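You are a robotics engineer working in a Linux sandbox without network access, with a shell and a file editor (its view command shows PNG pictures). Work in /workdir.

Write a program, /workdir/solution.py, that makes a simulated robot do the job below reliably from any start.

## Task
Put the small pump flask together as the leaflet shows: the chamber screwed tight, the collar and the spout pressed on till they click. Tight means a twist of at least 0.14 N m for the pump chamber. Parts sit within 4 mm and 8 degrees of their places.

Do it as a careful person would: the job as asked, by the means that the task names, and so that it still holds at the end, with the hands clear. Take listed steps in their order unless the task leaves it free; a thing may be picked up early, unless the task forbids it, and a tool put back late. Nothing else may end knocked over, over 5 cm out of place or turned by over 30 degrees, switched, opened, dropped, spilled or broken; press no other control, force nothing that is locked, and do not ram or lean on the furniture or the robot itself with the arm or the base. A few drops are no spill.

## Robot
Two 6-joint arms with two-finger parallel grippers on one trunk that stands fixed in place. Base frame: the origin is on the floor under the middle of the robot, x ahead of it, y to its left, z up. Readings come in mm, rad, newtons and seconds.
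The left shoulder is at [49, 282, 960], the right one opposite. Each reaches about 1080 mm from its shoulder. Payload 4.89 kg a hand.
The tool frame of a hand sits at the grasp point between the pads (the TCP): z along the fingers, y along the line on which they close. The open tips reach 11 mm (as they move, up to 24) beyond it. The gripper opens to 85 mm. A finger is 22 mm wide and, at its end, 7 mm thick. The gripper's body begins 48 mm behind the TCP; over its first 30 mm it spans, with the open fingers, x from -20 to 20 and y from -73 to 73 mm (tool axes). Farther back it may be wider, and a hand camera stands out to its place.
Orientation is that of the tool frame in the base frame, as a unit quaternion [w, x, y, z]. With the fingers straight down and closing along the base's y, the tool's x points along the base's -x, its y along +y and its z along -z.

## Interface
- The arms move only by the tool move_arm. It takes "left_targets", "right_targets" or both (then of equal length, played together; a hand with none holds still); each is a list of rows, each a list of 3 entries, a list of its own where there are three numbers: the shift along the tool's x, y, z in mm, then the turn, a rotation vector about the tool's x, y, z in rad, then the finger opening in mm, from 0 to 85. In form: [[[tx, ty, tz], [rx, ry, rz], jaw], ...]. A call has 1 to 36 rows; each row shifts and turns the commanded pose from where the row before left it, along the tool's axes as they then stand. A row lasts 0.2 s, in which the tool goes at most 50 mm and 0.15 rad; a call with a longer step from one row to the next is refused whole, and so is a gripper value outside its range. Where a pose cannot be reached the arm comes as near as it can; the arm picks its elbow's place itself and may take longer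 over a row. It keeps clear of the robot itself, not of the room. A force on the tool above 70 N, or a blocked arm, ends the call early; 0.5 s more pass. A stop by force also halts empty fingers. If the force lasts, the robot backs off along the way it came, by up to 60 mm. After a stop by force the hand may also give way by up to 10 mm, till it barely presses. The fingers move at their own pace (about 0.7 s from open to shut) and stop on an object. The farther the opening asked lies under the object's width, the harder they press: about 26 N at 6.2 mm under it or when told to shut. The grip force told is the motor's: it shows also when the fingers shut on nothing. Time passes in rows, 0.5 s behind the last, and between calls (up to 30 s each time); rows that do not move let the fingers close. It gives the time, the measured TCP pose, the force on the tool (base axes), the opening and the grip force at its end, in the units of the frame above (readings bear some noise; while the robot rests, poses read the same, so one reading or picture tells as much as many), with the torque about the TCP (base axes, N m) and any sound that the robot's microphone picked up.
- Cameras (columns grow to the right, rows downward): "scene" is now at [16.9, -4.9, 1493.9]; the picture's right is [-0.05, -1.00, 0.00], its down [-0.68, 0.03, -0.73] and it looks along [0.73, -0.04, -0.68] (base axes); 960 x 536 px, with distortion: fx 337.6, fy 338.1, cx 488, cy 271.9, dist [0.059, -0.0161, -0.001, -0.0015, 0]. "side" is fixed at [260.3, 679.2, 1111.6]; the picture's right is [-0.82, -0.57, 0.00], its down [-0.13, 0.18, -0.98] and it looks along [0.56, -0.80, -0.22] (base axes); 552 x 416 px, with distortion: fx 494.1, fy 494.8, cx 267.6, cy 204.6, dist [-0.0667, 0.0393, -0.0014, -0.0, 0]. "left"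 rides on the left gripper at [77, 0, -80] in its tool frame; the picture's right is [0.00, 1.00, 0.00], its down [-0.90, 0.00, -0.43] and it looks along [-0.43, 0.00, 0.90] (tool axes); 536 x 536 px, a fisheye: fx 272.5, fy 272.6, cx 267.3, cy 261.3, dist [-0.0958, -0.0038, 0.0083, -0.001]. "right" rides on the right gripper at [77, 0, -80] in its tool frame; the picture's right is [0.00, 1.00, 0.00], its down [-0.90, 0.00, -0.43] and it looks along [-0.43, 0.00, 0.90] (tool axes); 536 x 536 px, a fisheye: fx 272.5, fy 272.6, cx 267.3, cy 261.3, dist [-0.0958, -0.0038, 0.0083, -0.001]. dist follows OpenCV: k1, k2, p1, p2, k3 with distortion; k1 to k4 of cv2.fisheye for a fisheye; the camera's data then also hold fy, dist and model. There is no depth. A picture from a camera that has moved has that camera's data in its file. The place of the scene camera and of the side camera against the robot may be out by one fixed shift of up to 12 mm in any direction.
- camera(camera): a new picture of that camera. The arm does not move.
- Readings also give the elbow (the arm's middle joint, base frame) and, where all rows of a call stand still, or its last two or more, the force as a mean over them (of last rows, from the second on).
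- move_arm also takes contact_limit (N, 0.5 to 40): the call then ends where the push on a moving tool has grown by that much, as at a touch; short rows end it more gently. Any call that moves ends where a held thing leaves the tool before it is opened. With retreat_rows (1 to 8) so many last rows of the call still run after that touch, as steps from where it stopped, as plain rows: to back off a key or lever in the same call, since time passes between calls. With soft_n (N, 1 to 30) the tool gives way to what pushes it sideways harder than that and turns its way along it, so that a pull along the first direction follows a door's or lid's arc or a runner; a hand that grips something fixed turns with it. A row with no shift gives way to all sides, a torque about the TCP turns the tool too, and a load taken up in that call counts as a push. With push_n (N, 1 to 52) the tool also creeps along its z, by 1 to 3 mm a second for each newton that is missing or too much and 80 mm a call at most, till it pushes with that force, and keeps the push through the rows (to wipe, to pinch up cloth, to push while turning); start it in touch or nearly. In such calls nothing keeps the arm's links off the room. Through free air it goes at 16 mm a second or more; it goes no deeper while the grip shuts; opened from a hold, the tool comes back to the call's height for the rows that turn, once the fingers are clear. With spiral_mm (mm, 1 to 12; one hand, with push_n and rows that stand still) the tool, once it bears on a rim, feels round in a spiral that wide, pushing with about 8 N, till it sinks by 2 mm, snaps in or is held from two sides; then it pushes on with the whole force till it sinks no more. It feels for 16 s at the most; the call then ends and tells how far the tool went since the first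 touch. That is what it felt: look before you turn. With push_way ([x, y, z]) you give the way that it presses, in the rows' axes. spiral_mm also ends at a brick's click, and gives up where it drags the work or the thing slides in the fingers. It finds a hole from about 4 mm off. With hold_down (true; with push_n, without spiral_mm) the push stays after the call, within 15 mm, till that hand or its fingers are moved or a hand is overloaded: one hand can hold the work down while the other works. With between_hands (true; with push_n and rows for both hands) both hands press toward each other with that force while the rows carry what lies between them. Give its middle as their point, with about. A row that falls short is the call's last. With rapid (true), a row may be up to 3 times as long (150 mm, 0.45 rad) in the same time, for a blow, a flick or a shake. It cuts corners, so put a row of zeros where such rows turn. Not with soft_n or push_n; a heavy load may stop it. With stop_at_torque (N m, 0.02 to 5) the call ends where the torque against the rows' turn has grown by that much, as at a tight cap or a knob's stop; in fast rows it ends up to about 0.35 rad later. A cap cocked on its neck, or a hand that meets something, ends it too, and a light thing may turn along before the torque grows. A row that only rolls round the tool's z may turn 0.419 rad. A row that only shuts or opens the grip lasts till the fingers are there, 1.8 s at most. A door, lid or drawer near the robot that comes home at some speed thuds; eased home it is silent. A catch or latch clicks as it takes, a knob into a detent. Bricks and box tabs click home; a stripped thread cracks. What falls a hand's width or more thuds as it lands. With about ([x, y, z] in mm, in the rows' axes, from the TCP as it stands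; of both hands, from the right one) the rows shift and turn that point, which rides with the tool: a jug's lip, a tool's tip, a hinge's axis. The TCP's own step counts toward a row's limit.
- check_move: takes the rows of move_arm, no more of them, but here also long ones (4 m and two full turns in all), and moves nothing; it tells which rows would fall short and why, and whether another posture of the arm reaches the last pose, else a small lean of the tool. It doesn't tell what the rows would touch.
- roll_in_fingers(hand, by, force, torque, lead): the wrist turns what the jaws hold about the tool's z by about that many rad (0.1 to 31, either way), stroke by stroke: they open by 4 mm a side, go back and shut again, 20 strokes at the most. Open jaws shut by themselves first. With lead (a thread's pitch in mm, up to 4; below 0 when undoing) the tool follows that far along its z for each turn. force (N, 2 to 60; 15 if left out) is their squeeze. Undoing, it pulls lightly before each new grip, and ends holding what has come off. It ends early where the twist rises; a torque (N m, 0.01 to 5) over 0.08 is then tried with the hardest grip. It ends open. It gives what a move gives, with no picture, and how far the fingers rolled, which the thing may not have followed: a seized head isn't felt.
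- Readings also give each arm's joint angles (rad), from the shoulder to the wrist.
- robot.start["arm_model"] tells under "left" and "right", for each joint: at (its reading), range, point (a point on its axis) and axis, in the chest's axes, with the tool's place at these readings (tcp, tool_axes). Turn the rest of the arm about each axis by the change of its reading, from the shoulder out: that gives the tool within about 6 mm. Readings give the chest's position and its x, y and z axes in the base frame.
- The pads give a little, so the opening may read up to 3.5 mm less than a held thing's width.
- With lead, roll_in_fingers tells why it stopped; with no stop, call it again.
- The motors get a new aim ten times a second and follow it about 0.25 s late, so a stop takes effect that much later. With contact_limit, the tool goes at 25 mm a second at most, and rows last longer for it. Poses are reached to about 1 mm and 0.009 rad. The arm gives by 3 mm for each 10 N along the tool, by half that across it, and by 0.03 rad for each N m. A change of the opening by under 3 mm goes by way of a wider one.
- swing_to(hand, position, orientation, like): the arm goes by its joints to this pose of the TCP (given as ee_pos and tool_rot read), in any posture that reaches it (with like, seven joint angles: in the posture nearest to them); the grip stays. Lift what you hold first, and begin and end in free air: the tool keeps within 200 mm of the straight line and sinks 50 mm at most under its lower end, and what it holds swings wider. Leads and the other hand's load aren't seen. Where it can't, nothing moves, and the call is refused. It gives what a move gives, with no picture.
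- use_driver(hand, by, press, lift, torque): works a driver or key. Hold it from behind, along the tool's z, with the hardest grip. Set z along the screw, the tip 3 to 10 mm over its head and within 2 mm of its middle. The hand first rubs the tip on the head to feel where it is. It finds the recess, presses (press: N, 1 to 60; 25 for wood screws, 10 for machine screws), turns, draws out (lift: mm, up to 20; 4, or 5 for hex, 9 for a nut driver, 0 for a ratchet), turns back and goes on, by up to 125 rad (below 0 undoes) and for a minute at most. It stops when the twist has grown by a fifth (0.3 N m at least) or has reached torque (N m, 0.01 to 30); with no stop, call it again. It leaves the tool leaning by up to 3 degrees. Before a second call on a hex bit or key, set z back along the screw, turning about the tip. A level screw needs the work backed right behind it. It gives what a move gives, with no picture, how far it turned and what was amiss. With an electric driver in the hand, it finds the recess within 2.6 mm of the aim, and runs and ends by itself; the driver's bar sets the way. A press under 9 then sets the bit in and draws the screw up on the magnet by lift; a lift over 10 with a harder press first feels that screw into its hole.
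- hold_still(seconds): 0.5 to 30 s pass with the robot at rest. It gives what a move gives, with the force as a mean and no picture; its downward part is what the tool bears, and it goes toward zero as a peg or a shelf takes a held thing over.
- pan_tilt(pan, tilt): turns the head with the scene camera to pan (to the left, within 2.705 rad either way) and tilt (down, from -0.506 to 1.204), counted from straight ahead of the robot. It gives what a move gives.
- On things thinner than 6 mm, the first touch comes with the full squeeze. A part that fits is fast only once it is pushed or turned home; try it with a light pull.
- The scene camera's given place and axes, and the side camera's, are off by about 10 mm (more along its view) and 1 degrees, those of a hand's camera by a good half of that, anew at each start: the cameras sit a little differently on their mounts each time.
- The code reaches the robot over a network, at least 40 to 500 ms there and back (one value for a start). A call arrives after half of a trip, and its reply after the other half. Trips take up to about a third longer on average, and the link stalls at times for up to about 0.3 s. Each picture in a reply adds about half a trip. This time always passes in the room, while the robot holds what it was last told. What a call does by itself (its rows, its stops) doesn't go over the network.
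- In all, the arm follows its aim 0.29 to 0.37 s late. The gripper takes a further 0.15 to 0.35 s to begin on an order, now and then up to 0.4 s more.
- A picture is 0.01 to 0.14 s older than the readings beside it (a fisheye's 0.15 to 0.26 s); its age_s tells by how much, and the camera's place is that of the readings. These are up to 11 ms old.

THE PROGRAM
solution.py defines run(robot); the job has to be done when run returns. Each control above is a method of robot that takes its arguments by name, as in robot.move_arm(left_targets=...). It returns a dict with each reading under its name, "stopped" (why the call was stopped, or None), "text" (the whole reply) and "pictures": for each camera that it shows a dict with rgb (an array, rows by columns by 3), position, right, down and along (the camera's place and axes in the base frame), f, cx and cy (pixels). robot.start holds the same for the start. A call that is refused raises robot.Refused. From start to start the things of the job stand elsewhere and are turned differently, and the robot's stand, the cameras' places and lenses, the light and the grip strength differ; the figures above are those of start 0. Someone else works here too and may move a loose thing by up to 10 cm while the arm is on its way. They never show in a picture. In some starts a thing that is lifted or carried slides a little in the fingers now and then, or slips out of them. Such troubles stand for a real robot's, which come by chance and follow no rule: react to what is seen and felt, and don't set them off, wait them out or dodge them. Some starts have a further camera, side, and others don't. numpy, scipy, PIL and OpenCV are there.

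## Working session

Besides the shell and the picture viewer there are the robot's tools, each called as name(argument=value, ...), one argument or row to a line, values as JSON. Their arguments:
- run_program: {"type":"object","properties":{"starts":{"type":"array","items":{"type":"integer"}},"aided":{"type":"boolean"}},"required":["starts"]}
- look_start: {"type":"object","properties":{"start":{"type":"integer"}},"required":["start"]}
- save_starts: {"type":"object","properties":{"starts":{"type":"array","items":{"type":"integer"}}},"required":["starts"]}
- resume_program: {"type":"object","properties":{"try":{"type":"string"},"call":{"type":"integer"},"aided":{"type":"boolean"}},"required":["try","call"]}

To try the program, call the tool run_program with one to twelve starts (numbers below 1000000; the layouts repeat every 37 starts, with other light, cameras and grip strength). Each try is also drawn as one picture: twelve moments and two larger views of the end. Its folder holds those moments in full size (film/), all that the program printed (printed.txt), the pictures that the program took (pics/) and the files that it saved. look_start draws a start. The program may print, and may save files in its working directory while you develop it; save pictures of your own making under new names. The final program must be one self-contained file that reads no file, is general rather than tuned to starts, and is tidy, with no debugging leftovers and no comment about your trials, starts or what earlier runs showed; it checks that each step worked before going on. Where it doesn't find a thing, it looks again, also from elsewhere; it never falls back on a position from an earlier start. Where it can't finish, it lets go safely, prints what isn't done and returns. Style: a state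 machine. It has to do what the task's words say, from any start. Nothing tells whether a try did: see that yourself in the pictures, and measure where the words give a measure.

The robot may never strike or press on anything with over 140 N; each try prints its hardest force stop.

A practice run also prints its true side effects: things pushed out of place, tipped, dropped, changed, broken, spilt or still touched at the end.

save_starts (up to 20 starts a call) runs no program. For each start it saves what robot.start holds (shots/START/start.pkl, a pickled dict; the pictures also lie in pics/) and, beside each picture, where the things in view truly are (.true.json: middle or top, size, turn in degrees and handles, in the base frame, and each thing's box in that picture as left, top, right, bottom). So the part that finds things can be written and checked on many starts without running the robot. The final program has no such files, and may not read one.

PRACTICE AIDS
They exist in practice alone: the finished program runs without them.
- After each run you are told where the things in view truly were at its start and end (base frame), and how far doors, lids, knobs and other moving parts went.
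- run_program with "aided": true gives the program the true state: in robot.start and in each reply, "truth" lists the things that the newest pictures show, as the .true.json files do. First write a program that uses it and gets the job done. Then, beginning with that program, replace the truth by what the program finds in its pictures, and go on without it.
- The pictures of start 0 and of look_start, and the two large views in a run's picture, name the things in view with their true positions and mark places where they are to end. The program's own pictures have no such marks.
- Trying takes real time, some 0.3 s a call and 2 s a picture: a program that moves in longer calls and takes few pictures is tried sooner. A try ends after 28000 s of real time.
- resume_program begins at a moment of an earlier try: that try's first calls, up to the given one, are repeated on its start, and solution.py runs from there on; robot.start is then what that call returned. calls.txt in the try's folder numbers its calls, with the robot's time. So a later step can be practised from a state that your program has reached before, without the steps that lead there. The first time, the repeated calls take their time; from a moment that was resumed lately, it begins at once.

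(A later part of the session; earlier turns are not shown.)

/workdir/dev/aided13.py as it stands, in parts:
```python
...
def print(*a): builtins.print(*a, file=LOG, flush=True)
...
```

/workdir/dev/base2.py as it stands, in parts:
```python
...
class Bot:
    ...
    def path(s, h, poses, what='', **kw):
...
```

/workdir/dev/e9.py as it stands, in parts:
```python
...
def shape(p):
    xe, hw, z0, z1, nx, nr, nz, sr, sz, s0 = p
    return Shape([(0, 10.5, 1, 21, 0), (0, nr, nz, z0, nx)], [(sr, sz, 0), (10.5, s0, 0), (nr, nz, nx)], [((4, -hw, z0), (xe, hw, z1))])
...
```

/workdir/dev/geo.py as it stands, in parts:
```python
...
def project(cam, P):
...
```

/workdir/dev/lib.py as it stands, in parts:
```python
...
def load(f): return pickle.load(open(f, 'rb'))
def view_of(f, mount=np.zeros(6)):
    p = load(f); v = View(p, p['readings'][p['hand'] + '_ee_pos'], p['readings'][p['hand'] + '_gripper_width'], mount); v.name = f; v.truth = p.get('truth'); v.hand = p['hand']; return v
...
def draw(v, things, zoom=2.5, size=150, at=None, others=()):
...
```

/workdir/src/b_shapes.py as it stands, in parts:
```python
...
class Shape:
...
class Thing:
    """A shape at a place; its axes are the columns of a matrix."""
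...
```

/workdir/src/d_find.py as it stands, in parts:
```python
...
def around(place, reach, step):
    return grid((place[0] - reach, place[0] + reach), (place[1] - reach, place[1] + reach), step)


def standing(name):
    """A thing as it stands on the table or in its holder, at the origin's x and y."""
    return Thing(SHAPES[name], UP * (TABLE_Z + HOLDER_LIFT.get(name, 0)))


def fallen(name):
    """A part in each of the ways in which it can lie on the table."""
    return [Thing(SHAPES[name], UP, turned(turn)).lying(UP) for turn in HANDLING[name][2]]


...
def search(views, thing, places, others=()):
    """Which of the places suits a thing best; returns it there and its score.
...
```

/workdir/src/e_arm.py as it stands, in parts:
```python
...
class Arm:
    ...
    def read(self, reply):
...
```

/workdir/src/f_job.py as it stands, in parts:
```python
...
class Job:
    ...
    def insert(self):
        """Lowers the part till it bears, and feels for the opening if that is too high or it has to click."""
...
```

```bash
cd /workdir && for p in spout siphon plunger chamber collar; do echo "=== $p"; python dev/story.py 023_start93 $p 24 | cut -c1-300; done; grep -h RESULT runs/023_*/log.txt
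```

```text
=== spout
 examine@761 0.28 [712.5 -29.3 740. ] y80 | 0.36 [734.9 18.2 750.5] y-104 axis [-1. 0.2 0. ] | 0.49 [726.9 -20.7 750.5] y79 axis [-1. 0.2 0. ] | 0.32 [714.7 -22.4 762. ] y79 axis [0. -0. -1.] => err [-12.2 -18.4 12.5] y-89 tilt 90 TRUE [719.0, 2.0, 750.0] tilt 90 cpu 26
NOTE fooled
plan right [719.7 1.2 763.7] y-11 p20 cost 229 goal [709. -54.9 750.5] y-161 [-0.3 0.9 0. ]
 approach@774  => err [-33.7 -14.1 12.5] y-89 tilt 90
 descend@777  => err [-33.7 -14.1 12.5] y-89 tilt 90
  grip w62.9
 grasp@778  => err [-34.4 -15. 12.5] y-89 tilt 90
 carry@784  => err [-34.4 -15. 12.5] y-89 tilt 90
 set_down@784  => err [29.4 -22.4 12.5] y-89 tilt 90
 examine@790 0.27 [705. -44.4 740. ] y-158 | 0.31 [709.9 -56. 750.5] y-157 axis [-0.4 0.9 0. ] | 0.45 [702.1 -34. 750.5] y-163 axis [0.3 -1. 0. ] | 0.26 [704. -45.8 762. ] y-156 axis [-0. 0. -1.] => err [22.5 -1.5 12.5] y-91 tilt 90 TRUE [686.0, -52.0, 750.0] tilt 90 cpu 30
plan right [688.8 -58.4 763.7] y-253 p20 cost 182 goal [712.9 -36.4 750.5] y137 [-0.7 -0.7 0. ]
 approach@802  => err [22.5 -1.5 12.5] y-91 tilt 90
 descend@805  => err [22.5 -1.5 12.5] y-91 tilt 90
  grip w62.2
 grasp@806  => err [22.1 -0.5 12.1] y-90 tilt 90
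 carry@812  => err [22.1 -0.5 12.1] y-90 tilt 90
 set_down@812  => err [9. -20.4 12.5] y-90 tilt 90
 examine@819 0.18 [717.9 52.5 740. ] y7 | 0.21 [718.3 63.9 750.5] y-5 axis [-0.1 -1. 0. ] | 0.19 [709.7 33. 750.5] y-6 axis [0.1 1. 0. ] | 0.20 [717.3 52.7 762. ] y-8 axis [-0. -0. -1.] =>  TRUE [690.0, -31.0, 750.0] tilt 90 cpu 33
NOTE spout: it lies farther off
 examine@832 0.22 [672. -15.9 740. ] y-42 | 0.33 [677.8 -2.2 750.5] y-46 axis [-0.7 -0.7 0. ] | 0.44 [712.4 -36.7 750.5] y137 axis [-0.7 -0.7 0. ] | 0.22 [703.9 -46.3 762. ] y136 axis [0. 0. -1.] =>  TRUE [690.0, -31.0, 750.0] tilt 90 cpu 32
NOTE spout: it lies farther off
 examine@846 0.16 [746.6 36.9 740. ] y100 | 0.21 [718. 62.8 750.5] y-3 axis [-0.1 -1. 0. ] | 0.18 [707.3 32.2 750.5] y-8 axis [0.1 1. 0. ] | 0.22 [717.4 51.7 762. ] y-9 axis [-0. -0. -1.] =>  TRUE [690.0, -31.0, 750.0] tilt 90 cpu 34
NOTE spout: it lies farther off
 examine@860 0.23 [672. -16.7 740. ] y-43 | 0.31 [696. -54.7 750.5] y137 axis [0.7 0.7 0. ] | 0.45 [712.5 -37.3 750.5] y136 axis [-0.7 -0.7 0. ] | 0.23 [700.4 -42.8 762. ] y136 axis [0. 0. -1.] =>  TRUE [690.0, -31.0, 750.0] tilt 90 cpu 37
=== siphon
 examine@974 0.09 [853.6 265.9 754. ] y0 | 0.21 [812. -72.5 743.5] y96 axis [-0.1 1. 0.1] =>  TRUE [784.0, 94.0, 753.0] tilt 82 cpu 6
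NOTE siphon: it lies farther off
 examine@987 0.22 [844.1 254.2 754. ] y-0 | 0.23 [663.7 16.5 743.5] y19 axis [0.9 0.3 0.1] => err [-120.3 -77.5 28.5] tilt 82 TRUE [784.0, 94.0, 753.0] tilt 82 cpu 5
plan left [793.6 61.2 780.6] y19 p20 cost 964 goal [773.4 146.6 743.5] y79 [0.2 1. 0.1]
 approach@998  => err [-120.3 -77.5 28.5] tilt 82
 descend@1001  => err [-120.3 -77.5 28.5] tilt 82
  grip w0.0
NOTE siphon: the fingers did not get hold of it
NOTE siphon: all the input array dimensions except for the concatenation axis must match exactly, but along dimension 1, the array at index 0 has size 18 and the array at index 1 has size 19
NOTE CRASH Traceback (most recent call last):
NOTE siphon: it is not on the flask
 survey@1022 0.16 [843.9 248.6 754. ] y-0 | 0.19 [744.6 287.6 743.5] y-35 axis [0.8 -0.6 0.1] => 
 examine@1040 0.17 [846. 257.4 754. ] y-0 | 0.24 [640.2 73. 743.5] y12 axis [1. 0.2 0.1] =>  TRUE [784.0, 94.0, 753.0] tilt 82 cpu 4
NOTE siphon: it lies farther off
 examine@1052 0.08 [867.9 245.8 754. ] y0 | 0.21 [818.9 -80.9 743.5] y100 axis [-0.2 1. 0.1] =>  TRUE [784.0, 94.0, 753.0] tilt 82 cpu 4
NOTE siphon: it lies farther off
 examine@1064 0.17 [846.2 258.4 754. ] y-0 | 0.23 [664.2 15.5 743.5] y20 axis [0.9 0.3 0.1] => err [-119.8 -78.5 28.5] tilt 82 TRUE [784.0, 94.0, 753.0] tilt 82 cpu 5
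plan left [793.7 61.4 780.6] y20 p20 cost 1149 goal [774.6 146.4 743.5] y80 [0.2 1. 0.1]
 approach@1075  => err [-119.8 -78.5 28.5] tilt 82
 descend@1078  => err [-119.8 -78.5 28.5] tilt 82
  grip w0.0
NOTE siphon: the fingers did not get hold of it
 examine@1084 0.20 [843.7 255.3 754. ] y-0 | 0.23 [813.6 -85. 743.5] y97 axis [-0.1 1. 0.1] => err [29.6 -178. 28.5] tilt 82 TRUE [784.0, 93.0, 753.0] tilt 82 cpu 4
plan left [796.1 63.8 780.6] y-83 p20 cost 1200 goal [916.2 222.1 743.5] y157 [-0.9 0.4 0.1]
=== plunger
 examine@404 0.46 [668. -255.1 740. ] y0 | 0.40 [669. -257. 764.9] y10 axis [-1. -0.2 -0.2] | 0.63 [663.8 -256. 764.2] y180 axis [0. -0. -1.] => err [-0.2 -0. 24.2] tilt 180 TRUE [664.0, -256.0, 752.0] tilt 180 cpu 6
  short .
plan right [651.8 -263. 762.4] y-150 p-62 cost 63 goal [703.1 -219. 763.8] y-150 [0.5 -0.9 0. ]
 approach@416  => err [-0.2 -0. 24.2] tilt 180
 descend@421  => err [-0.2 -0. 24.2] tilt 180
  grip w47.7
 grasp@422  => err [0.4 -0.3 24.3] tilt 180
 carry@428  => err [0.4 -0.3 24.3] tilt 180
 set_down@428  => err [-28.9 45. 23.8] tilt 180
 examine@434 0.44 [734.7 -261.1 740. ] y0 | 0.36 [733. -262.9 764.9] y-12 axis [-1. 0.2 -0.2] | 0.73 [732.6 -263.6 764.2] y180 axis [0. -0. -1.] => err [0.6 0.4 24.2] tilt 180 TRUE [732.0, -264.0, 752.0] tilt 180 cpu 5
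plan right [720.6 -270.5 762.4] y-150 p-62 cost 66 goal [703.1 -219. 763.8] y-150 [0.5 -0.9 0. ]
 approach@446  => err [0.6 0.4 24.2] tilt 180
 descend@450  => err [0.6 0.4 24.2] tilt 180
  grip w47.5
 grasp@451  => err [0.2 -0.3 24.7] tilt 180
 carry@457  => err [0.2 -0.3 24.7] tilt 180
 set_down@457  => err [-25.9 47. 23.8] tilt 180
 examine@463 0.44 [731.1 -263.2 740. ] y0 | 0.36 [729.4 -264.8 764.9] y-12 axis [-0.9 0.2 -0.2] | 0.65 [729. -265.7 764.2] y180 axis [0. -0. -1.] => err [-0. 0.3 24.2] tilt 180 TRUE [729.0, -266.0, 752.0] tilt 180 cpu 5
plan right [717. -272.6 762.4] y-150 p-62 cost 66 goal [703.1 -219. 763.8] y-150 [0.5 -0.9 0. ]
 approach@475  => err [-0. 0.3 24.2] tilt 180
 descend@479  => err [-0. 0.3 24.2] tilt 180
  grip w47.5
 grasp@480  => err [0.5 -0.8 24.6] tilt 180
 carry@486  => err [0.5 -0.8 24.6] tilt 180
=== chamber
 examine@95 0.10 [776.5 158.7 740. ] y0 | 0.51 [805.8 134.9 769.1] y145 axis [-0.8 0.6 0. ] | 0.13 [789.2 152.9 789. ] y-180 axis [0. 0. -1.] => err [20.8 -14.1 41.1] tilt 90 TRUE [785.0, 149.0, 768.0] tilt 90 cpu 5
NOTE fooled
plan left [792.3 144.4 781.5] y-35 p20 cost 210 goal [816.8 159.7 769.1] y-155 [-0.9 -0.4 0. ]
 approach@108  => err [-19.1 14.3 41.1] tilt 90
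 descend@111  => err [-19.1 14.3 41.1] tilt 90
  grip w57.1
 grasp@112  => err [-20. 14.6 40.4] tilt 90
 carry@118  => err [-20. 14.6 40.4] tilt 90
 set_down@118  => err [20.8 10.7 41.1] tilt 90
 examine@124 0.09 [767.4 148.3 740. ] y-0 | 0.55 [818.9 159. 769.1] y-156 axis [-0.9 -0.4 0. ] | 0.11 [791.4 148. 789. ] y180 axis [0. -0. -1.] => err [22.9 10. 41.1] tilt 90 TRUE [796.0, 149.0, 768.0] tilt 90 cpu 6
plan left [775.2 139.6 776.7] y-156 p-55 cost 19 goal [794.5 149.5 740. ] y-6 [-0. 0. 1.]
 approach@136  => err [22.9 10. 41.1] tilt 90
 descend@139  => err [22.9 10. 41.1] tilt 90
  grip w56.8
 grasp@140  => err [22.1 10.1 40.9] tilt 90
 carry@146  => err [22.1 10.1 40.9] tilt 90
 set_down@146  => err [-1.5 -0.5 0. ] tilt 180
 examine@152 0.49 [796.4 150.4 740. ] y0 | 0.26 [809.1 134.3 769.1] y134 axis [-0.7 0.7 0. ] | 0.48 [796.6 150.2 789. ] y180 axis [0. -0. -1.] => err [0.4 0.4 0. ] tilt 180 TRUE [796.0, 150.0, 764.0] tilt 180 cpu 5
plan left [791.5 152.2 787.3] y-20 p20 cost 35
 approach@164 0.50 [796.1 150.5 740. ] y0 => err [0.1 0.5 0. ] tilt 180
 descend@168 0.48 [796.4 150.3 740. ] y0 => err [0.4 0.3 0. ] tilt 180
  grip w57.7
 grasp@170  => err [0.2 -0.3 0.7] tilt 180
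 carry@176  => err [-0.5 -0.2 -0.1] tilt 180
=== collar
 examine@615 0.33 [752.2 -117. 740. ] y0 | 0.18 [718.1 -119.1 769. ] y-40 axis [0.8 -0.6 0. ] | 0.38 [752.5 -117. 762.1] y-180 axis [0. 0. -1.] => err [0.5 0. 22.1] tilt 180 TRUE [752.0, -117.0, 751.0] tilt 180 cpu 6
plan right [748.6 -119.3 764.3] y30 p20 cost 212 goal [751. -74. 762.1] y90 [0. -0. -1.]
 approach@627  => err [0.5 0. 22.1] tilt 180
 descend@630  => err [0.5 0. 22.1] tilt 180
  grip w56.4
 grasp@631  => err [0.2 1.4 22.2] tilt 180
 carry@637  => err [0.2 1.4 22.2] tilt 180
 set_down@637  => err [1. -1. 22.1] tilt 180
 examine@643 0.31 [750.2 -73.1 740. ] y0 | 0.17 [741.2 -81.1 769. ] y-171 axis [-1. -0.2 0. ] | 0.37 [750.6 -73. 762.1] y-180 axis [0. 0. -1.] => err [0.6 -0. 22.1] tilt 180 TRUE [750.0, -73.0, 751.0] tilt 180 cpu 6
plan right [741.2 -67.6 762.5] y-210 p-55 cost 189 goal [768.3 -84. 769. ] y-120 [-0.9 0.5 -0. ]
 approach@655  => err [0.6 -0. 22.1] tilt 180
 descend@658  => err [0.6 -0. 22.1] tilt 180
  grip w57.4
 grasp@659  => err [-0.4 -0.3 21.9] tilt 180
 carry@665  => err [-0.4 -0.3 21.9] tilt 180
 set_down@665  => err [5.3 -12. 35. ] tilt 90
 examine@671 0.09 [769.1 -70.9 740. ] y0 | 0.43 [752.8 -65.7 769. ] y-31 axis [0.9 -0.5 0. ] | 0.10 [757.3 -98.2 762.1] y180 axis [0. -0. -1.] => err [-10.2 6.3 35. ] tilt 90 TRUE [763.0, -72.0, 768.0] tilt 90 cpu 5
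NOTE fooled
plan right [748.6 -63.2 776.6] y-211 p-55 cost 30 goal [751. -74. 740.] y-31 [0. 0. 1.]
 approach@683  => err [8.6 -5. 35. ] tilt 90
 descend@686  => err [8.6 -5. 35. ] tilt 90
  grip w57.0
 grasp@687  => err [8.3 -5.7 34.8] tilt 90
 carry@693  => err [8.3 -5.7 34.8] tilt 90
RESULT gasket OK setbacks 1 ([723.0, 107.0, 747.0], 0)
RESULT chamber BAD tilt 180 err [0.1 0.4 0.4] setbacks 3 ([803.0, 167.0, 769.0], 90)
RESULT spring BAD tilt 0 err [116.2 111.3 192.1] setbacks 4 ([748.0, -92.0, 757.0], 0)
RESULT bellows GAVEUP setbacks 8 ([866.0, -135.0, 760.0], 0)
RESULT plunger GAVEUP setbacks 8 ([767.0, -247.0, 752.0], 0)
RESULT collar BAD tilt 0 err [-28.8 246.6 198. ] setbacks 1 ([894.0, -229.0, 751.0], 0)
RESULT spout GAVEUP setbacks 8 ([748.0, 6.0, 751.0], 0)
RESULT valve BAD tilt 0 err [ 135.2 -174.4  190.1] setbacks 4 ([729.0, 192.0, 756.0], 0)
RESULT siphon BAD tilt 0 err [-140.1 -179.7  215.8] setbacks 1 ([883.0, 260.0, 827.0], 0)
RESULT gasket OK setbacks 1 ([740.0, 95.0, 747.0], 0)
RESULT chamber BAD tilt 180 err [-0.5 -0.2 -0.1] setbacks 3 ([785.0, 149.0, 768.0], 90)
RESULT spring OK setbacks 3 ([710.0, -125.0, 752.0], 90)
RESULT bellows OK setbacks 2 ([835.0, -183.0, 765.0], 90)
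RESULT plunger GAVEUP setbacks 8 ([664.0, -256.0, 752.0], 180)
RESULT collar OK setbacks 4 ([752.0, -117.0, 751.0], 180)
RESULT spout GAVEUP setbacks 8 ([719.0, 2.0, 750.0], 90)
RESULT valve OK setbacks 1 ([735.0, 269.0, 747.0], 90)
RESULT siphon GAVEUP setbacks 8 ([784.0, 94.0, 753.0], 82)
```

```bash
cd /workdir && cat dev/show.py dev/mont.py; ls runs/023_start93 | tr '\n' ' '; echo; ls runs/023_start87 | tr '\n' ' '; grep -A14 CRASH runs/023_start93/log.txt | head -30
```

```text
import sys; sys.path.insert(0,'/workdir/dev')
exec(open('/workdir/dev/lib.py').read())
# show.py out size files...   (crop round the truth of the part in the name)
ims=[]
size=int(sys.argv[2])
for f in sys.argv[3:]:
    p=load(f); v=view_of(f,p['mount']); n=os.path.basename(f).split('_')[1]
    if size>=500:
        im=(255*(v.lens['rgb'][:,:,::-1]/255.)**0.7).astype(np.uint8).copy(); cv2.putText(im, f[-28:-4], (3, 12), 0, 0.4, (0, 255, 255))
    else:
        t=true_thing(v.truth,n); im=draw(v,[],zoom=400/size,size=size,at=v.project(np.array(v.truth[n]['centre'],float)))
    ims.append(im)
k=3 if size<500 else 2
while len(ims)%k: ims.append(ims[0]*0)
cv2.imwrite('/workdir/v/'+sys.argv[1]+'.png',np.vstack([np.hstack(ims[i:i+k]) for i in range(0,len(ims),k)]))
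import sys,cv2,numpy as np,glob,os
def mont(files,out,cols=3,scale=1.0,crop=None,gamma=0.75):
    ims=[]
    for f in files:
        im=cv2.imread(f) if isinstance(f,str) else f
        if crop: im=im[crop[1]:crop[3],crop[0]:crop[2]]
        im=(255*(im/255.)**gamma).astype(np.uint8)
        im=cv2.resize(im,None,fx=scale,fy=scale,interpolation=cv2.INTER_CUBIC if scale>1 else cv2.INTER_AREA)
        if isinstance(f,str): cv2.putText(im,'/'.join(f.split('/')[-2:])[-34:],(4,16),0,0.5,(0,255,255),1)
        ims.append(im)
    H=max(i.shape[0] for i in ims);W=max(i.shape[1] for i in ims)
    ims=[np.pad(i,((0,H-i.shape[0]),(0,W-i.shape[1]),(0,0))) for i in ims]
    while len(ims)%cols: ims.append(np.zeros_like(ims[0]))
    cv2.imwrite(out,np.vstack([np.hstack(ims[i:i+cols]) for i in range(0,len(ims),cols)]))
if __name__=='__main__':
    out,cols,scale,crop=sys.argv[1:5]
    mont(sys.argv[5:],out,int(cols),float(scale),None if crop=='-' else [int(x) for x in crop.split(',')])
001_gasket_survey.pkl 002_gasket_survey.pkl 003_gasket_survey.pkl 004_gasket_survey.pkl 005_gasket_survey.pkl 006_gasket_survey.pkl 007_gasket_survey.pkl 008_gasket_survey.pkl 009_gasket_approach.pkl 010_gasket_descend.pkl 011_gasket_grasp.pkl 012_gasket_examine.pkl 013_gasket_examine.pkl 014_gasket_examine.pkl 015_gasket_approach.pkl 016_gasket_descend.pkl 017_gasket_grasp.pkl 018_gasket_carry.pkl 019_chamber_approach.pkl 020_chamber_descend.pkl 021_chamber_grasp.pkl 022_chamber_examine.pkl 023_chamber_examine.pkl 024_chamber_examine.pkl 025_chamber_grasp.pkl 026_chamber_examine.pkl 027_chamber_examine.pkl 028_chamber_examine.pkl 029_chamber_grasp.pkl 030_chamber_examine.pkl 031_chamber_examine.pkl 032_chamber_examine.pkl 033_chamber_approach.pkl 034_chamber_descend.pkl 035_chamber_grasp.pkl 036_chamber_carry.pkl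 037_spring_approach.pkl 038_spring_descend.pkl 039_spring_grasp.pkl 040_spring_examine.pkl 041_spring_examine.pkl 042_spring_examine.pkl 043_spring_grasp.pkl 044_spring_examine.pkl 045_spring_examine.pkl 046_spring_examine.pkl 047_spring_grasp.pkl 048_spring_examine.pkl 049_spring_examine.pkl 050_spring_examine.pkl 051_spring_approach.pkl 052_spring_descend.pkl 053_spring_grasp.pkl 054_spring_carry.pkl 055_bellows_approach.pkl 056_bellows_descend.pkl 057_bellows_grasp.pkl 058_bellows_examine.pkl 059_bellows_examine.pkl 060_bellows_examine.pkl 061_bellows_grasp.pkl 062_bellows_examine.pkl 063_bellows_examine.pkl 064_bellows_examine.pkl 065_bellows_approach.pkl 066_bellows_descend.pkl 067_bellows_grasp.pkl 068_bellows_carry.pkl 069_plunger_approach.pkl 070_plunger_descend.pkl 071_plunger_grasp.pkl 072_plunger_examine.pkl 073_plunger_examine.pkl 074_plunger_examine.pkl 075_plunger_grasp.pkl 076_plunger_examine.pkl 077_plunger_examine.pkl 078_plunger_examine.pkl 079_plunger_grasp.pkl 080_plunger_examine.pkl 081_plunger_examine.pkl 082_plunger_examine.pkl 083_plunger_grasp.pkl 084_plunger_examine.pkl 085_plunger_examine.pkl 086_plunger_examine.pkl 087_plunger_examine.pkl 088_plunger_examine.pkl 089_plunger_examine.pkl 090_plunger_grasp.pkl 091_plunger_examine.pkl 092_plunger_examine.pkl 093_plunger_examine.pkl 094_plunger_grasp.pkl 095_plunger_examine.pkl 096_plunger_examine.pkl 097_plunger_examine.pkl 098_plunger_grasp.pkl 099_collar_approach.pkl 100_collar_descend.pkl 101_collar_grasp.pkl 102_collar_examine.pkl 103_collar_examine.pkl 104_collar_examine.pkl 105_collar_grasp.pkl 106_collar_examine.pkl 107_collar_examine.pkl 108_collar_examine.pkl 109_collar_grasp.pkl 110_collar_examine.pkl 111_collar_examine.pkl 112_collar_examine.pkl 113_collar_grasp.pkl 114_collar_examine.pkl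 115_collar_examine.pkl 116_collar_examine.pkl 117_collar_approach.pkl 118_collar_descend.pkl 119_collar_grasp.pkl 120_collar_carry.pkl 121_spout_approach.pkl 122_spout_descend.pkl 123_spout_grasp.pkl 124_spout_examine.pkl 125_spout_examine.pkl 126_spout_examine.pkl 127_spout_grasp.pkl 128_spout_examine.pkl 129_spout_examine.pkl 130_spout_examine.pkl 131_spout_grasp.pkl 132_spout_examine.pkl 133_spout_examine.pkl 134_spout_examine.pkl 135_spout_examine.pkl 136_spout_examine.pkl 137_spout_examine.pkl 138_spout_examine.pkl 139_spout_examine.pkl 140_spout_examine.pkl 141_spout_examine.pkl 142_spout_examine.pkl 143_spout_examine.pkl 144_spout_examine.pkl 145_spout_examine.pkl 146_spout_examine.pkl 147_spout_approach.pkl 148_spout_approach.pkl 149_spout_approach.pkl 150_valve_approach.pkl 151_valve_descend.pkl 152_valve_grasp.pkl 153_valve_examine.pkl 154_valve_examine.pkl 155_valve_examine.pkl 156_valve_grasp.pkl 157_valve_carry.pkl 158_siphon_approach.pkl 159_siphon_descend.pkl 160_siphon_grasp.pkl 161_siphon_examine.pkl 162_siphon_examine.pkl 163_siphon_examine.pkl 164_siphon_examine.pkl 165_siphon_examine.pkl 166_siphon_examine.pkl 167_siphon_examine.pkl 168_siphon_examine.pkl 169_siphon_examine.pkl 170_siphon_check.pkl 171_siphon_survey.pkl 172_siphon_survey.pkl 173_siphon_survey.pkl 174_siphon_survey.pkl 175_siphon_survey.pkl 176_siphon_survey.pkl 177_siphon_survey.pkl 178_siphon_survey.pkl 179_siphon_examine.pkl 180_siphon_examine.pkl 181_siphon_examine.pkl 182_siphon_examine.pkl 183_siphon_examine.pkl 184_siphon_examine.pkl 185_siphon_examine.pkl 186_siphon_examine.pkl 187_siphon_examine.pkl 188_siphon_examine.pkl 189_siphon_examine.pkl 190_siphon_examine.pkl calls.txt film.png log.txt printed.txt snaps.pickle solution.py 
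001_gasket_survey.pkl 002_gasket_survey.pkl 003_gasket_survey.pkl 004_gasket_survey.pkl 005_gasket_survey.pkl 006_gasket_survey.pkl 007_gasket_survey.pkl 008_gasket_survey.pkl 009_gasket_approach.pkl 010_gasket_descend.pkl 011_gasket_grasp.pkl 012_gasket_examine.pkl 013_gasket_examine.pkl 014_gasket_examine.pkl 015_gasket_approach.pkl 016_gasket_descend.pkl 017_gasket_grasp.pkl 018_gasket_carry.pkl 019_chamber_approach.pkl 020_chamber_descend.pkl 021_chamber_grasp.pkl 022_chamber_examine.pkl 023_chamber_examine.pkl 024_chamber_examine.pkl 025_chamber_grasp.pkl 026_chamber_examine.pkl 027_chamber_examine.pkl 028_chamber_examine.pkl 029_chamber_grasp.pkl 030_chamber_examine.pkl 031_chamber_examine.pkl 032_chamber_examine.pkl 033_chamber_approach.pkl 034_chamber_descend.pkl 035_chamber_grasp.pkl 036_chamber_carry.pkl 037_spring_approach.pkl 038_spring_descend.pkl 039_spring_grasp.pkl 040_spring_examine.pkl 041_spring_examine.pkl 042_spring_examine.pkl 043_spring_grasp.pkl 044_spring_examine.pkl 045_spring_examine.pkl 046_spring_examine.pkl 047_spring_approach.pkl 048_spring_descend.pkl 049_spring_grasp.pkl 050_spring_carry.pkl 051_spring_examine.pkl 052_spring_examine.pkl 053_spring_examine.pkl 054_spring_grasp.pkl 055_spring_examine.pkl 056_spring_examine.pkl 057_spring_examine.pkl 058_spring_approach.pkl 059_spring_descend.pkl 060_spring_grasp.pkl 061_spring_carry.pkl 062_bellows_approach.pkl 063_bellows_descend.pkl 064_bellows_grasp.pkl 065_bellows_examine.pkl 066_bellows_examine.pkl 067_bellows_examine.pkl 068_bellows_grasp.pkl 069_bellows_examine.pkl 070_bellows_examine.pkl 071_bellows_examine.pkl 072_bellows_grasp.pkl 073_bellows_examine.pkl 074_bellows_examine.pkl 075_bellows_examine.pkl 076_bellows_grasp.pkl 077_bellows_examine.pkl 078_bellows_examine.pkl 079_bellows_examine.pkl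 080_bellows_grasp.pkl 081_bellows_examine.pkl 082_bellows_examine.pkl 083_bellows_examine.pkl 084_bellows_grasp.pkl 085_bellows_examine.pkl 086_bellows_examine.pkl 087_bellows_examine.pkl 088_bellows_grasp.pkl 089_bellows_examine.pkl 090_bellows_examine.pkl 091_bellows_examine.pkl 092_bellows_grasp.pkl 093_plunger_approach.pkl 094_plunger_descend.pkl 095_plunger_grasp.pkl 096_plunger_examine.pkl 097_plunger_examine.pkl 098_plunger_examine.pkl 099_plunger_grasp.pkl 100_plunger_examine.pkl 101_plunger_examine.pkl 102_plunger_examine.pkl 103_plunger_grasp.pkl 104_plunger_examine.pkl 105_plunger_examine.pkl 106_plunger_examine.pkl 107_plunger_grasp.pkl 108_plunger_examine.pkl 109_plunger_examine.pkl 110_plunger_examine.pkl 111_plunger_grasp.pkl 112_plunger_examine.pkl 113_plunger_examine.pkl 114_plunger_examine.pkl 115_plunger_grasp.pkl 116_plunger_examine.pkl 117_plunger_examine.pkl 118_plunger_examine.pkl 119_plunger_examine.pkl 120_plunger_examine.pkl 121_plunger_examine.pkl 122_plunger_grasp.pkl 123_collar_approach.pkl 124_collar_descend.pkl 125_collar_grasp.pkl 126_collar_examine.pkl 127_collar_examine.pkl 128_collar_examine.pkl 129_collar_approach.pkl 130_collar_descend.pkl 131_collar_grasp.pkl 132_collar_carry.pkl 133_spout_approach.pkl 134_spout_descend.pkl 135_spout_grasp.pkl 136_spout_examine.pkl 137_spout_examine.pkl 138_spout_examine.pkl 139_spout_examine.pkl 140_spout_examine.pkl 141_spout_examine.pkl 142_spout_examine.pkl 143_spout_examine.pkl 144_spout_examine.pkl 145_spout_examine.pkl 146_spout_examine.pkl 147_spout_examine.pkl 148_spout_examine.pkl 149_spout_examine.pkl 150_spout_examine.pkl 151_spout_grasp.pkl 152_spout_examine.pkl 153_spout_examine.pkl 154_spout_examine.pkl 155_spout_grasp.pkl 156_spout_examine.pkl 157_spout_examine.pkl 158_spout_examine.pkl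 159_valve_approach.pkl 160_valve_descend.pkl 161_valve_grasp.pkl 162_valve_examine.pkl 163_valve_examine.pkl 164_valve_examine.pkl 165_valve_grasp.pkl 166_valve_examine.pkl 167_valve_examine.pkl 168_valve_examine.pkl 169_valve_grasp.pkl 170_valve_examine.pkl 171_valve_examine.pkl 172_valve_examine.pkl 173_valve_grasp.pkl 174_valve_examine.pkl 175_valve_examine.pkl 176_valve_examine.pkl 177_valve_grasp.pkl 178_valve_carry.pkl 179_siphon_approach.pkl 180_siphon_descend.pkl 181_siphon_grasp.pkl 182_siphon_examine.pkl 183_siphon_examine.pkl 184_siphon_examine.pkl 185_siphon_grasp.pkl 186_siphon_carry.pkl calls.txt film.png log.txt printed.txt snaps.pickle solution.py NOTE CRASH Traceback (most recent call last):
  File "solution.py", line 1035, in run
    state = state()
  File "solution.py", line 1614, in examine
    try: nxt = _examine(j)
               ~~~~~~~~^^^
  File "solution.py", line 1554, in g
    try: return f(j, *a)
                ~^^^^^^^
  File "solution.py", line 1275, in examine
    found, score = self.find_astray(views, around(spot, 120, 4)) if views else (None, 0)
                   ~~~~~~~~~~~~~~~~^^^^^^^^^^^^^^^^^^^^^^^^^^^^^
  File "solution.py", line 1105, in find_astray
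    near = clear_of(np.vstack([around(spot, 27, 3) for spot in spots]), 6, self.known(name))
                    ~~~~~~~~~^^^^^^^^^^^^^^^^^^^^^^^^^^^^^^^^^^^^^^^^^
```

```bash
cd /workdir && export OMP_NUM_THREADS=1 && R=runs/023_start93 && python dev/show.py ch1 170 $R/020_* $R/021_* $R/03[0-2]_* $R/02[2-4]_* $R/026_*
```

```text
(no output)
```

View /workdir/v/ch1.png

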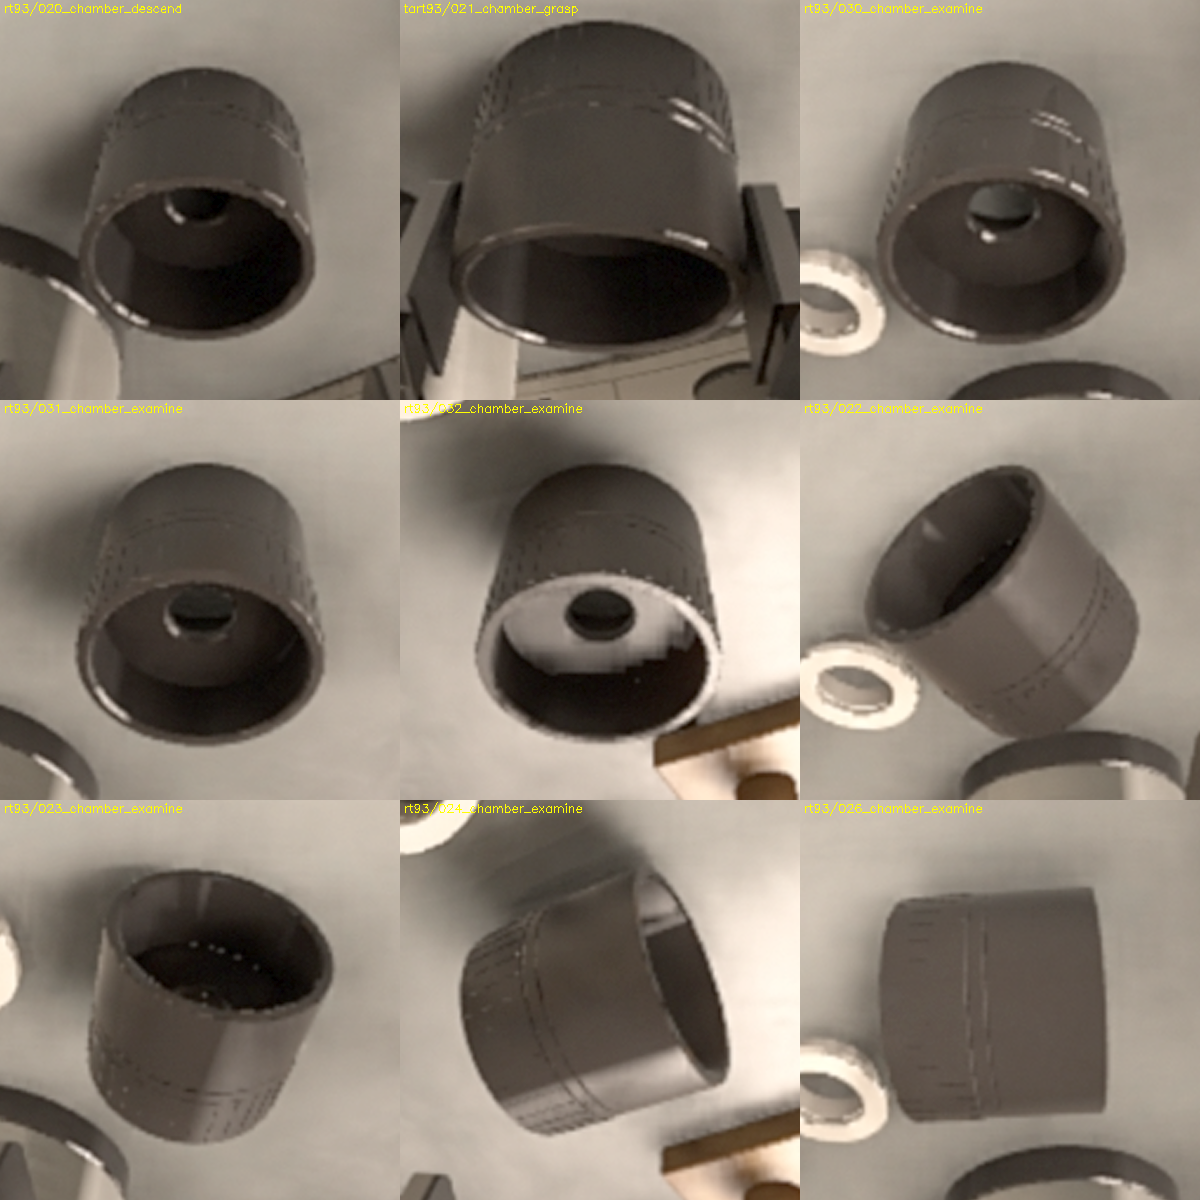

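```bash
cd /workdir && export OMP_NUM_THREADS=1 && cat > dev/show2.py <<'E'
import sys; sys.path.insert(0,'/workdir/dev')
exec(open('/workdir/dev/lib.py').read())
# show2.py out size cols tile files...   (crop round the point under the TCP on the table)
ims=[]; size,k,tile=map(int,sys.argv[2:5])
for f in sys.argv[5:]:
    p=load(f); v=view_of(f,p['mount'])
    ims.append(draw(v,[],zoom=tile/size,size=size,at=v.project(np.array([*v.tcp[:2],755.]))))
while len(ims)%k: ims.append(ims[0]*0)
cv2.imwrite('/workdir/v/'+sys.argv[1]+'.png',np.vstack([np.hstack(ims[i:i+k]) for i in range(0,len(ims),k)]))
E
R=runs/023_start87; S=runs/023_start93; python dev/show2.py b1 150 4 300 $R/063_* $R/06[5-7]_* $R/069_* $R/07[01]_* $S/058_* $R/094_* $R/09[6-8]_* $R/134_* $R/13[6-8]_*; python dev/show2.py s1 400 3 400 $S/16[1-6]_* $S/13[2-4]_*
```

```text
(no output)
```

View /workdir/v/b1.png

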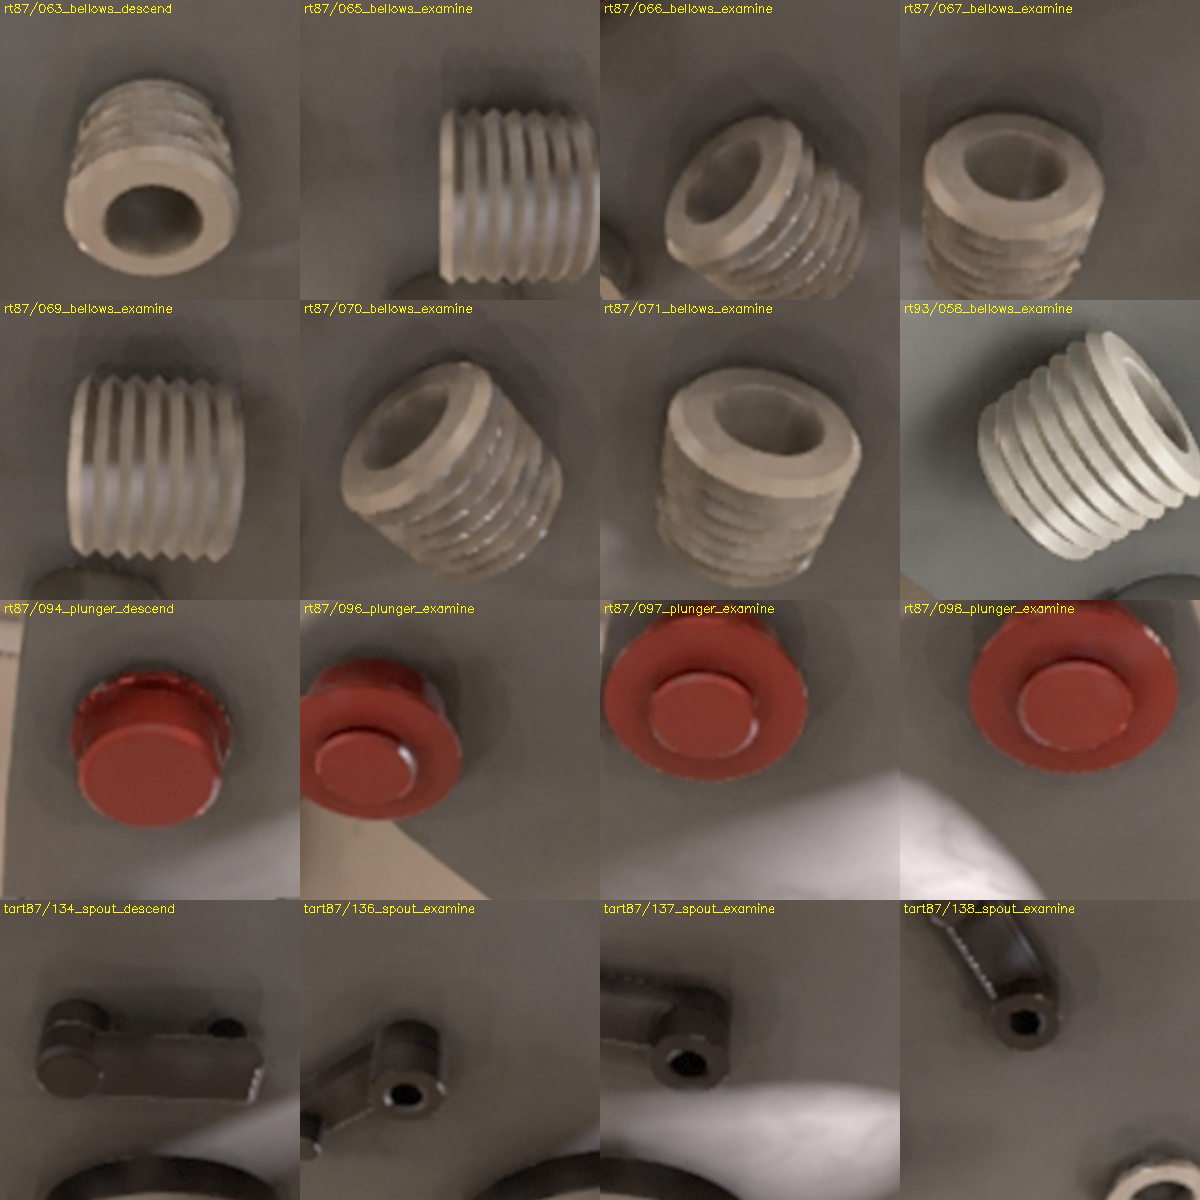

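View /workdir/v/s1.png

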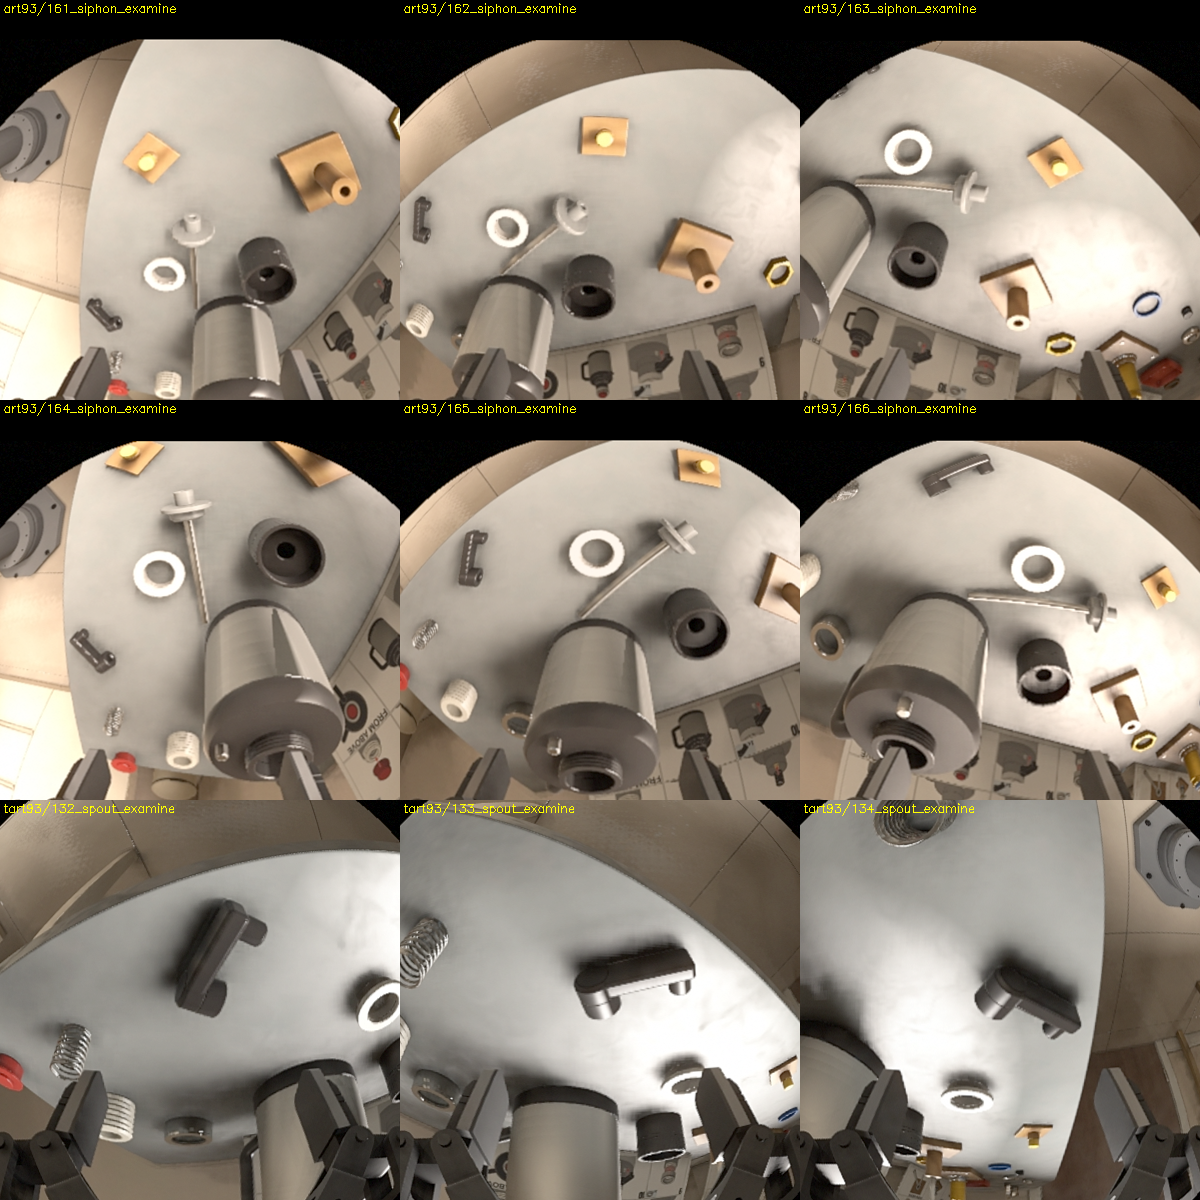

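```bash
cd /workdir && export OMP_NUM_THREADS=1 && cp -r src src_v23 && cat > dev/e60.py <<'E'
import sys; sys.path.insert(0,'/workdir/dev')
exec(open('/workdir/dev/lib.py').read())
sets={}
for run,nums in (('023_start93',[22,26,30]),('023_start87',[22,26,30])):
    for n in nums:
        fs=[glob.glob(f'runs/{run}/{k:03d}_*')[0] for k in range(n,n+3)]
        P=[load(f) for f in fs]; V=[view_of(f,p['mount']) for f,p in zip(fs,P)]
        t=P[-1]['truth']['chamber']
        pl=around(t['centre'],12,2)
        finds=[search(V,p,pl) for p in [standing('chamber'),*fallen('chamber')]]
        print(run,n,t['centre'],t['tilt'],[(round(s,2),f.axes[:,2].round(1)) for f,s in finds])
        sets[run,n]=(fs,finds[{0:0,90:1,180:2}[int(round(t['tilt']/90)*90)]][0])
pickle.dump({k:(fs,t.place,t.axes) for k,(fs,t) in sets.items()},open('dev/chsets.pickle','wb'))
ims=[]
for k,(fs,t) in sets.items():
    for f in fs:
        v=view_of(f,load(f)['mount']); ims.append(draw(v,[Thing(Shape(t.shape.tubes,[(29,1,0)]),t.place,t.axes)],zoom=200/150,size=150,at=v.project(t.heart)))
cv2.imwrite('v/ch2.png',np.vstack([np.hstack(ims[i:i+6]) for i in range(0,18,6)]))
E
python dev/e60.py
```

```text
023_start93 22 [785.0, 149.0, 768.0] 90 [(np.float64(0.11), array([0., 0., 1.])), (np.float64(0.51), array([-0.8,  0.6,  0. ])), (np.float64(0.12), array([ 0.,  0., -1.]))]
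023_start93 26 [796.0, 149.0, 768.0] 90 [(np.float64(0.11), array([0., 0., 1.])), (np.float64(0.55), array([-0.9, -0.4,  0. ])), (np.float64(0.12), array([ 0.,  0., -1.]))]
023_start93 30 [796.0, 150.0, 764.0] 180 [(np.float64(0.49), array([0., 0., 1.])), (np.float64(0.24), array([-1., -0.,  0.])), (np.float64(0.48), array([ 0., -0., -1.]))]
023_start87 22 [803.0, 167.0, 769.0] 90 [(np.float64(0.11), array([0., 0., 1.])), (np.float64(0.46), array([-0.6,  0.8,  0. ])), (np.float64(0.14), array([ 0., -0., -1.]))]
023_start87 26 [810.0, 159.0, 769.0] 90 [(np.float64(0.15), array([0., 0., 1.])), (np.float64(0.5), array([-1. , -0.2,  0. ])), (np.float64(0.17), array([ 0., -0., -1.]))]
023_start87 30 [822.0, 160.0, 764.0] 180 [(np.float64(0.46), array([0., 0., 1.])), (np.float64(0.27), array([-0.7,  0.8,  0. ])), (np.float64(0.44), array([ 0., -0., -1.]))]
```

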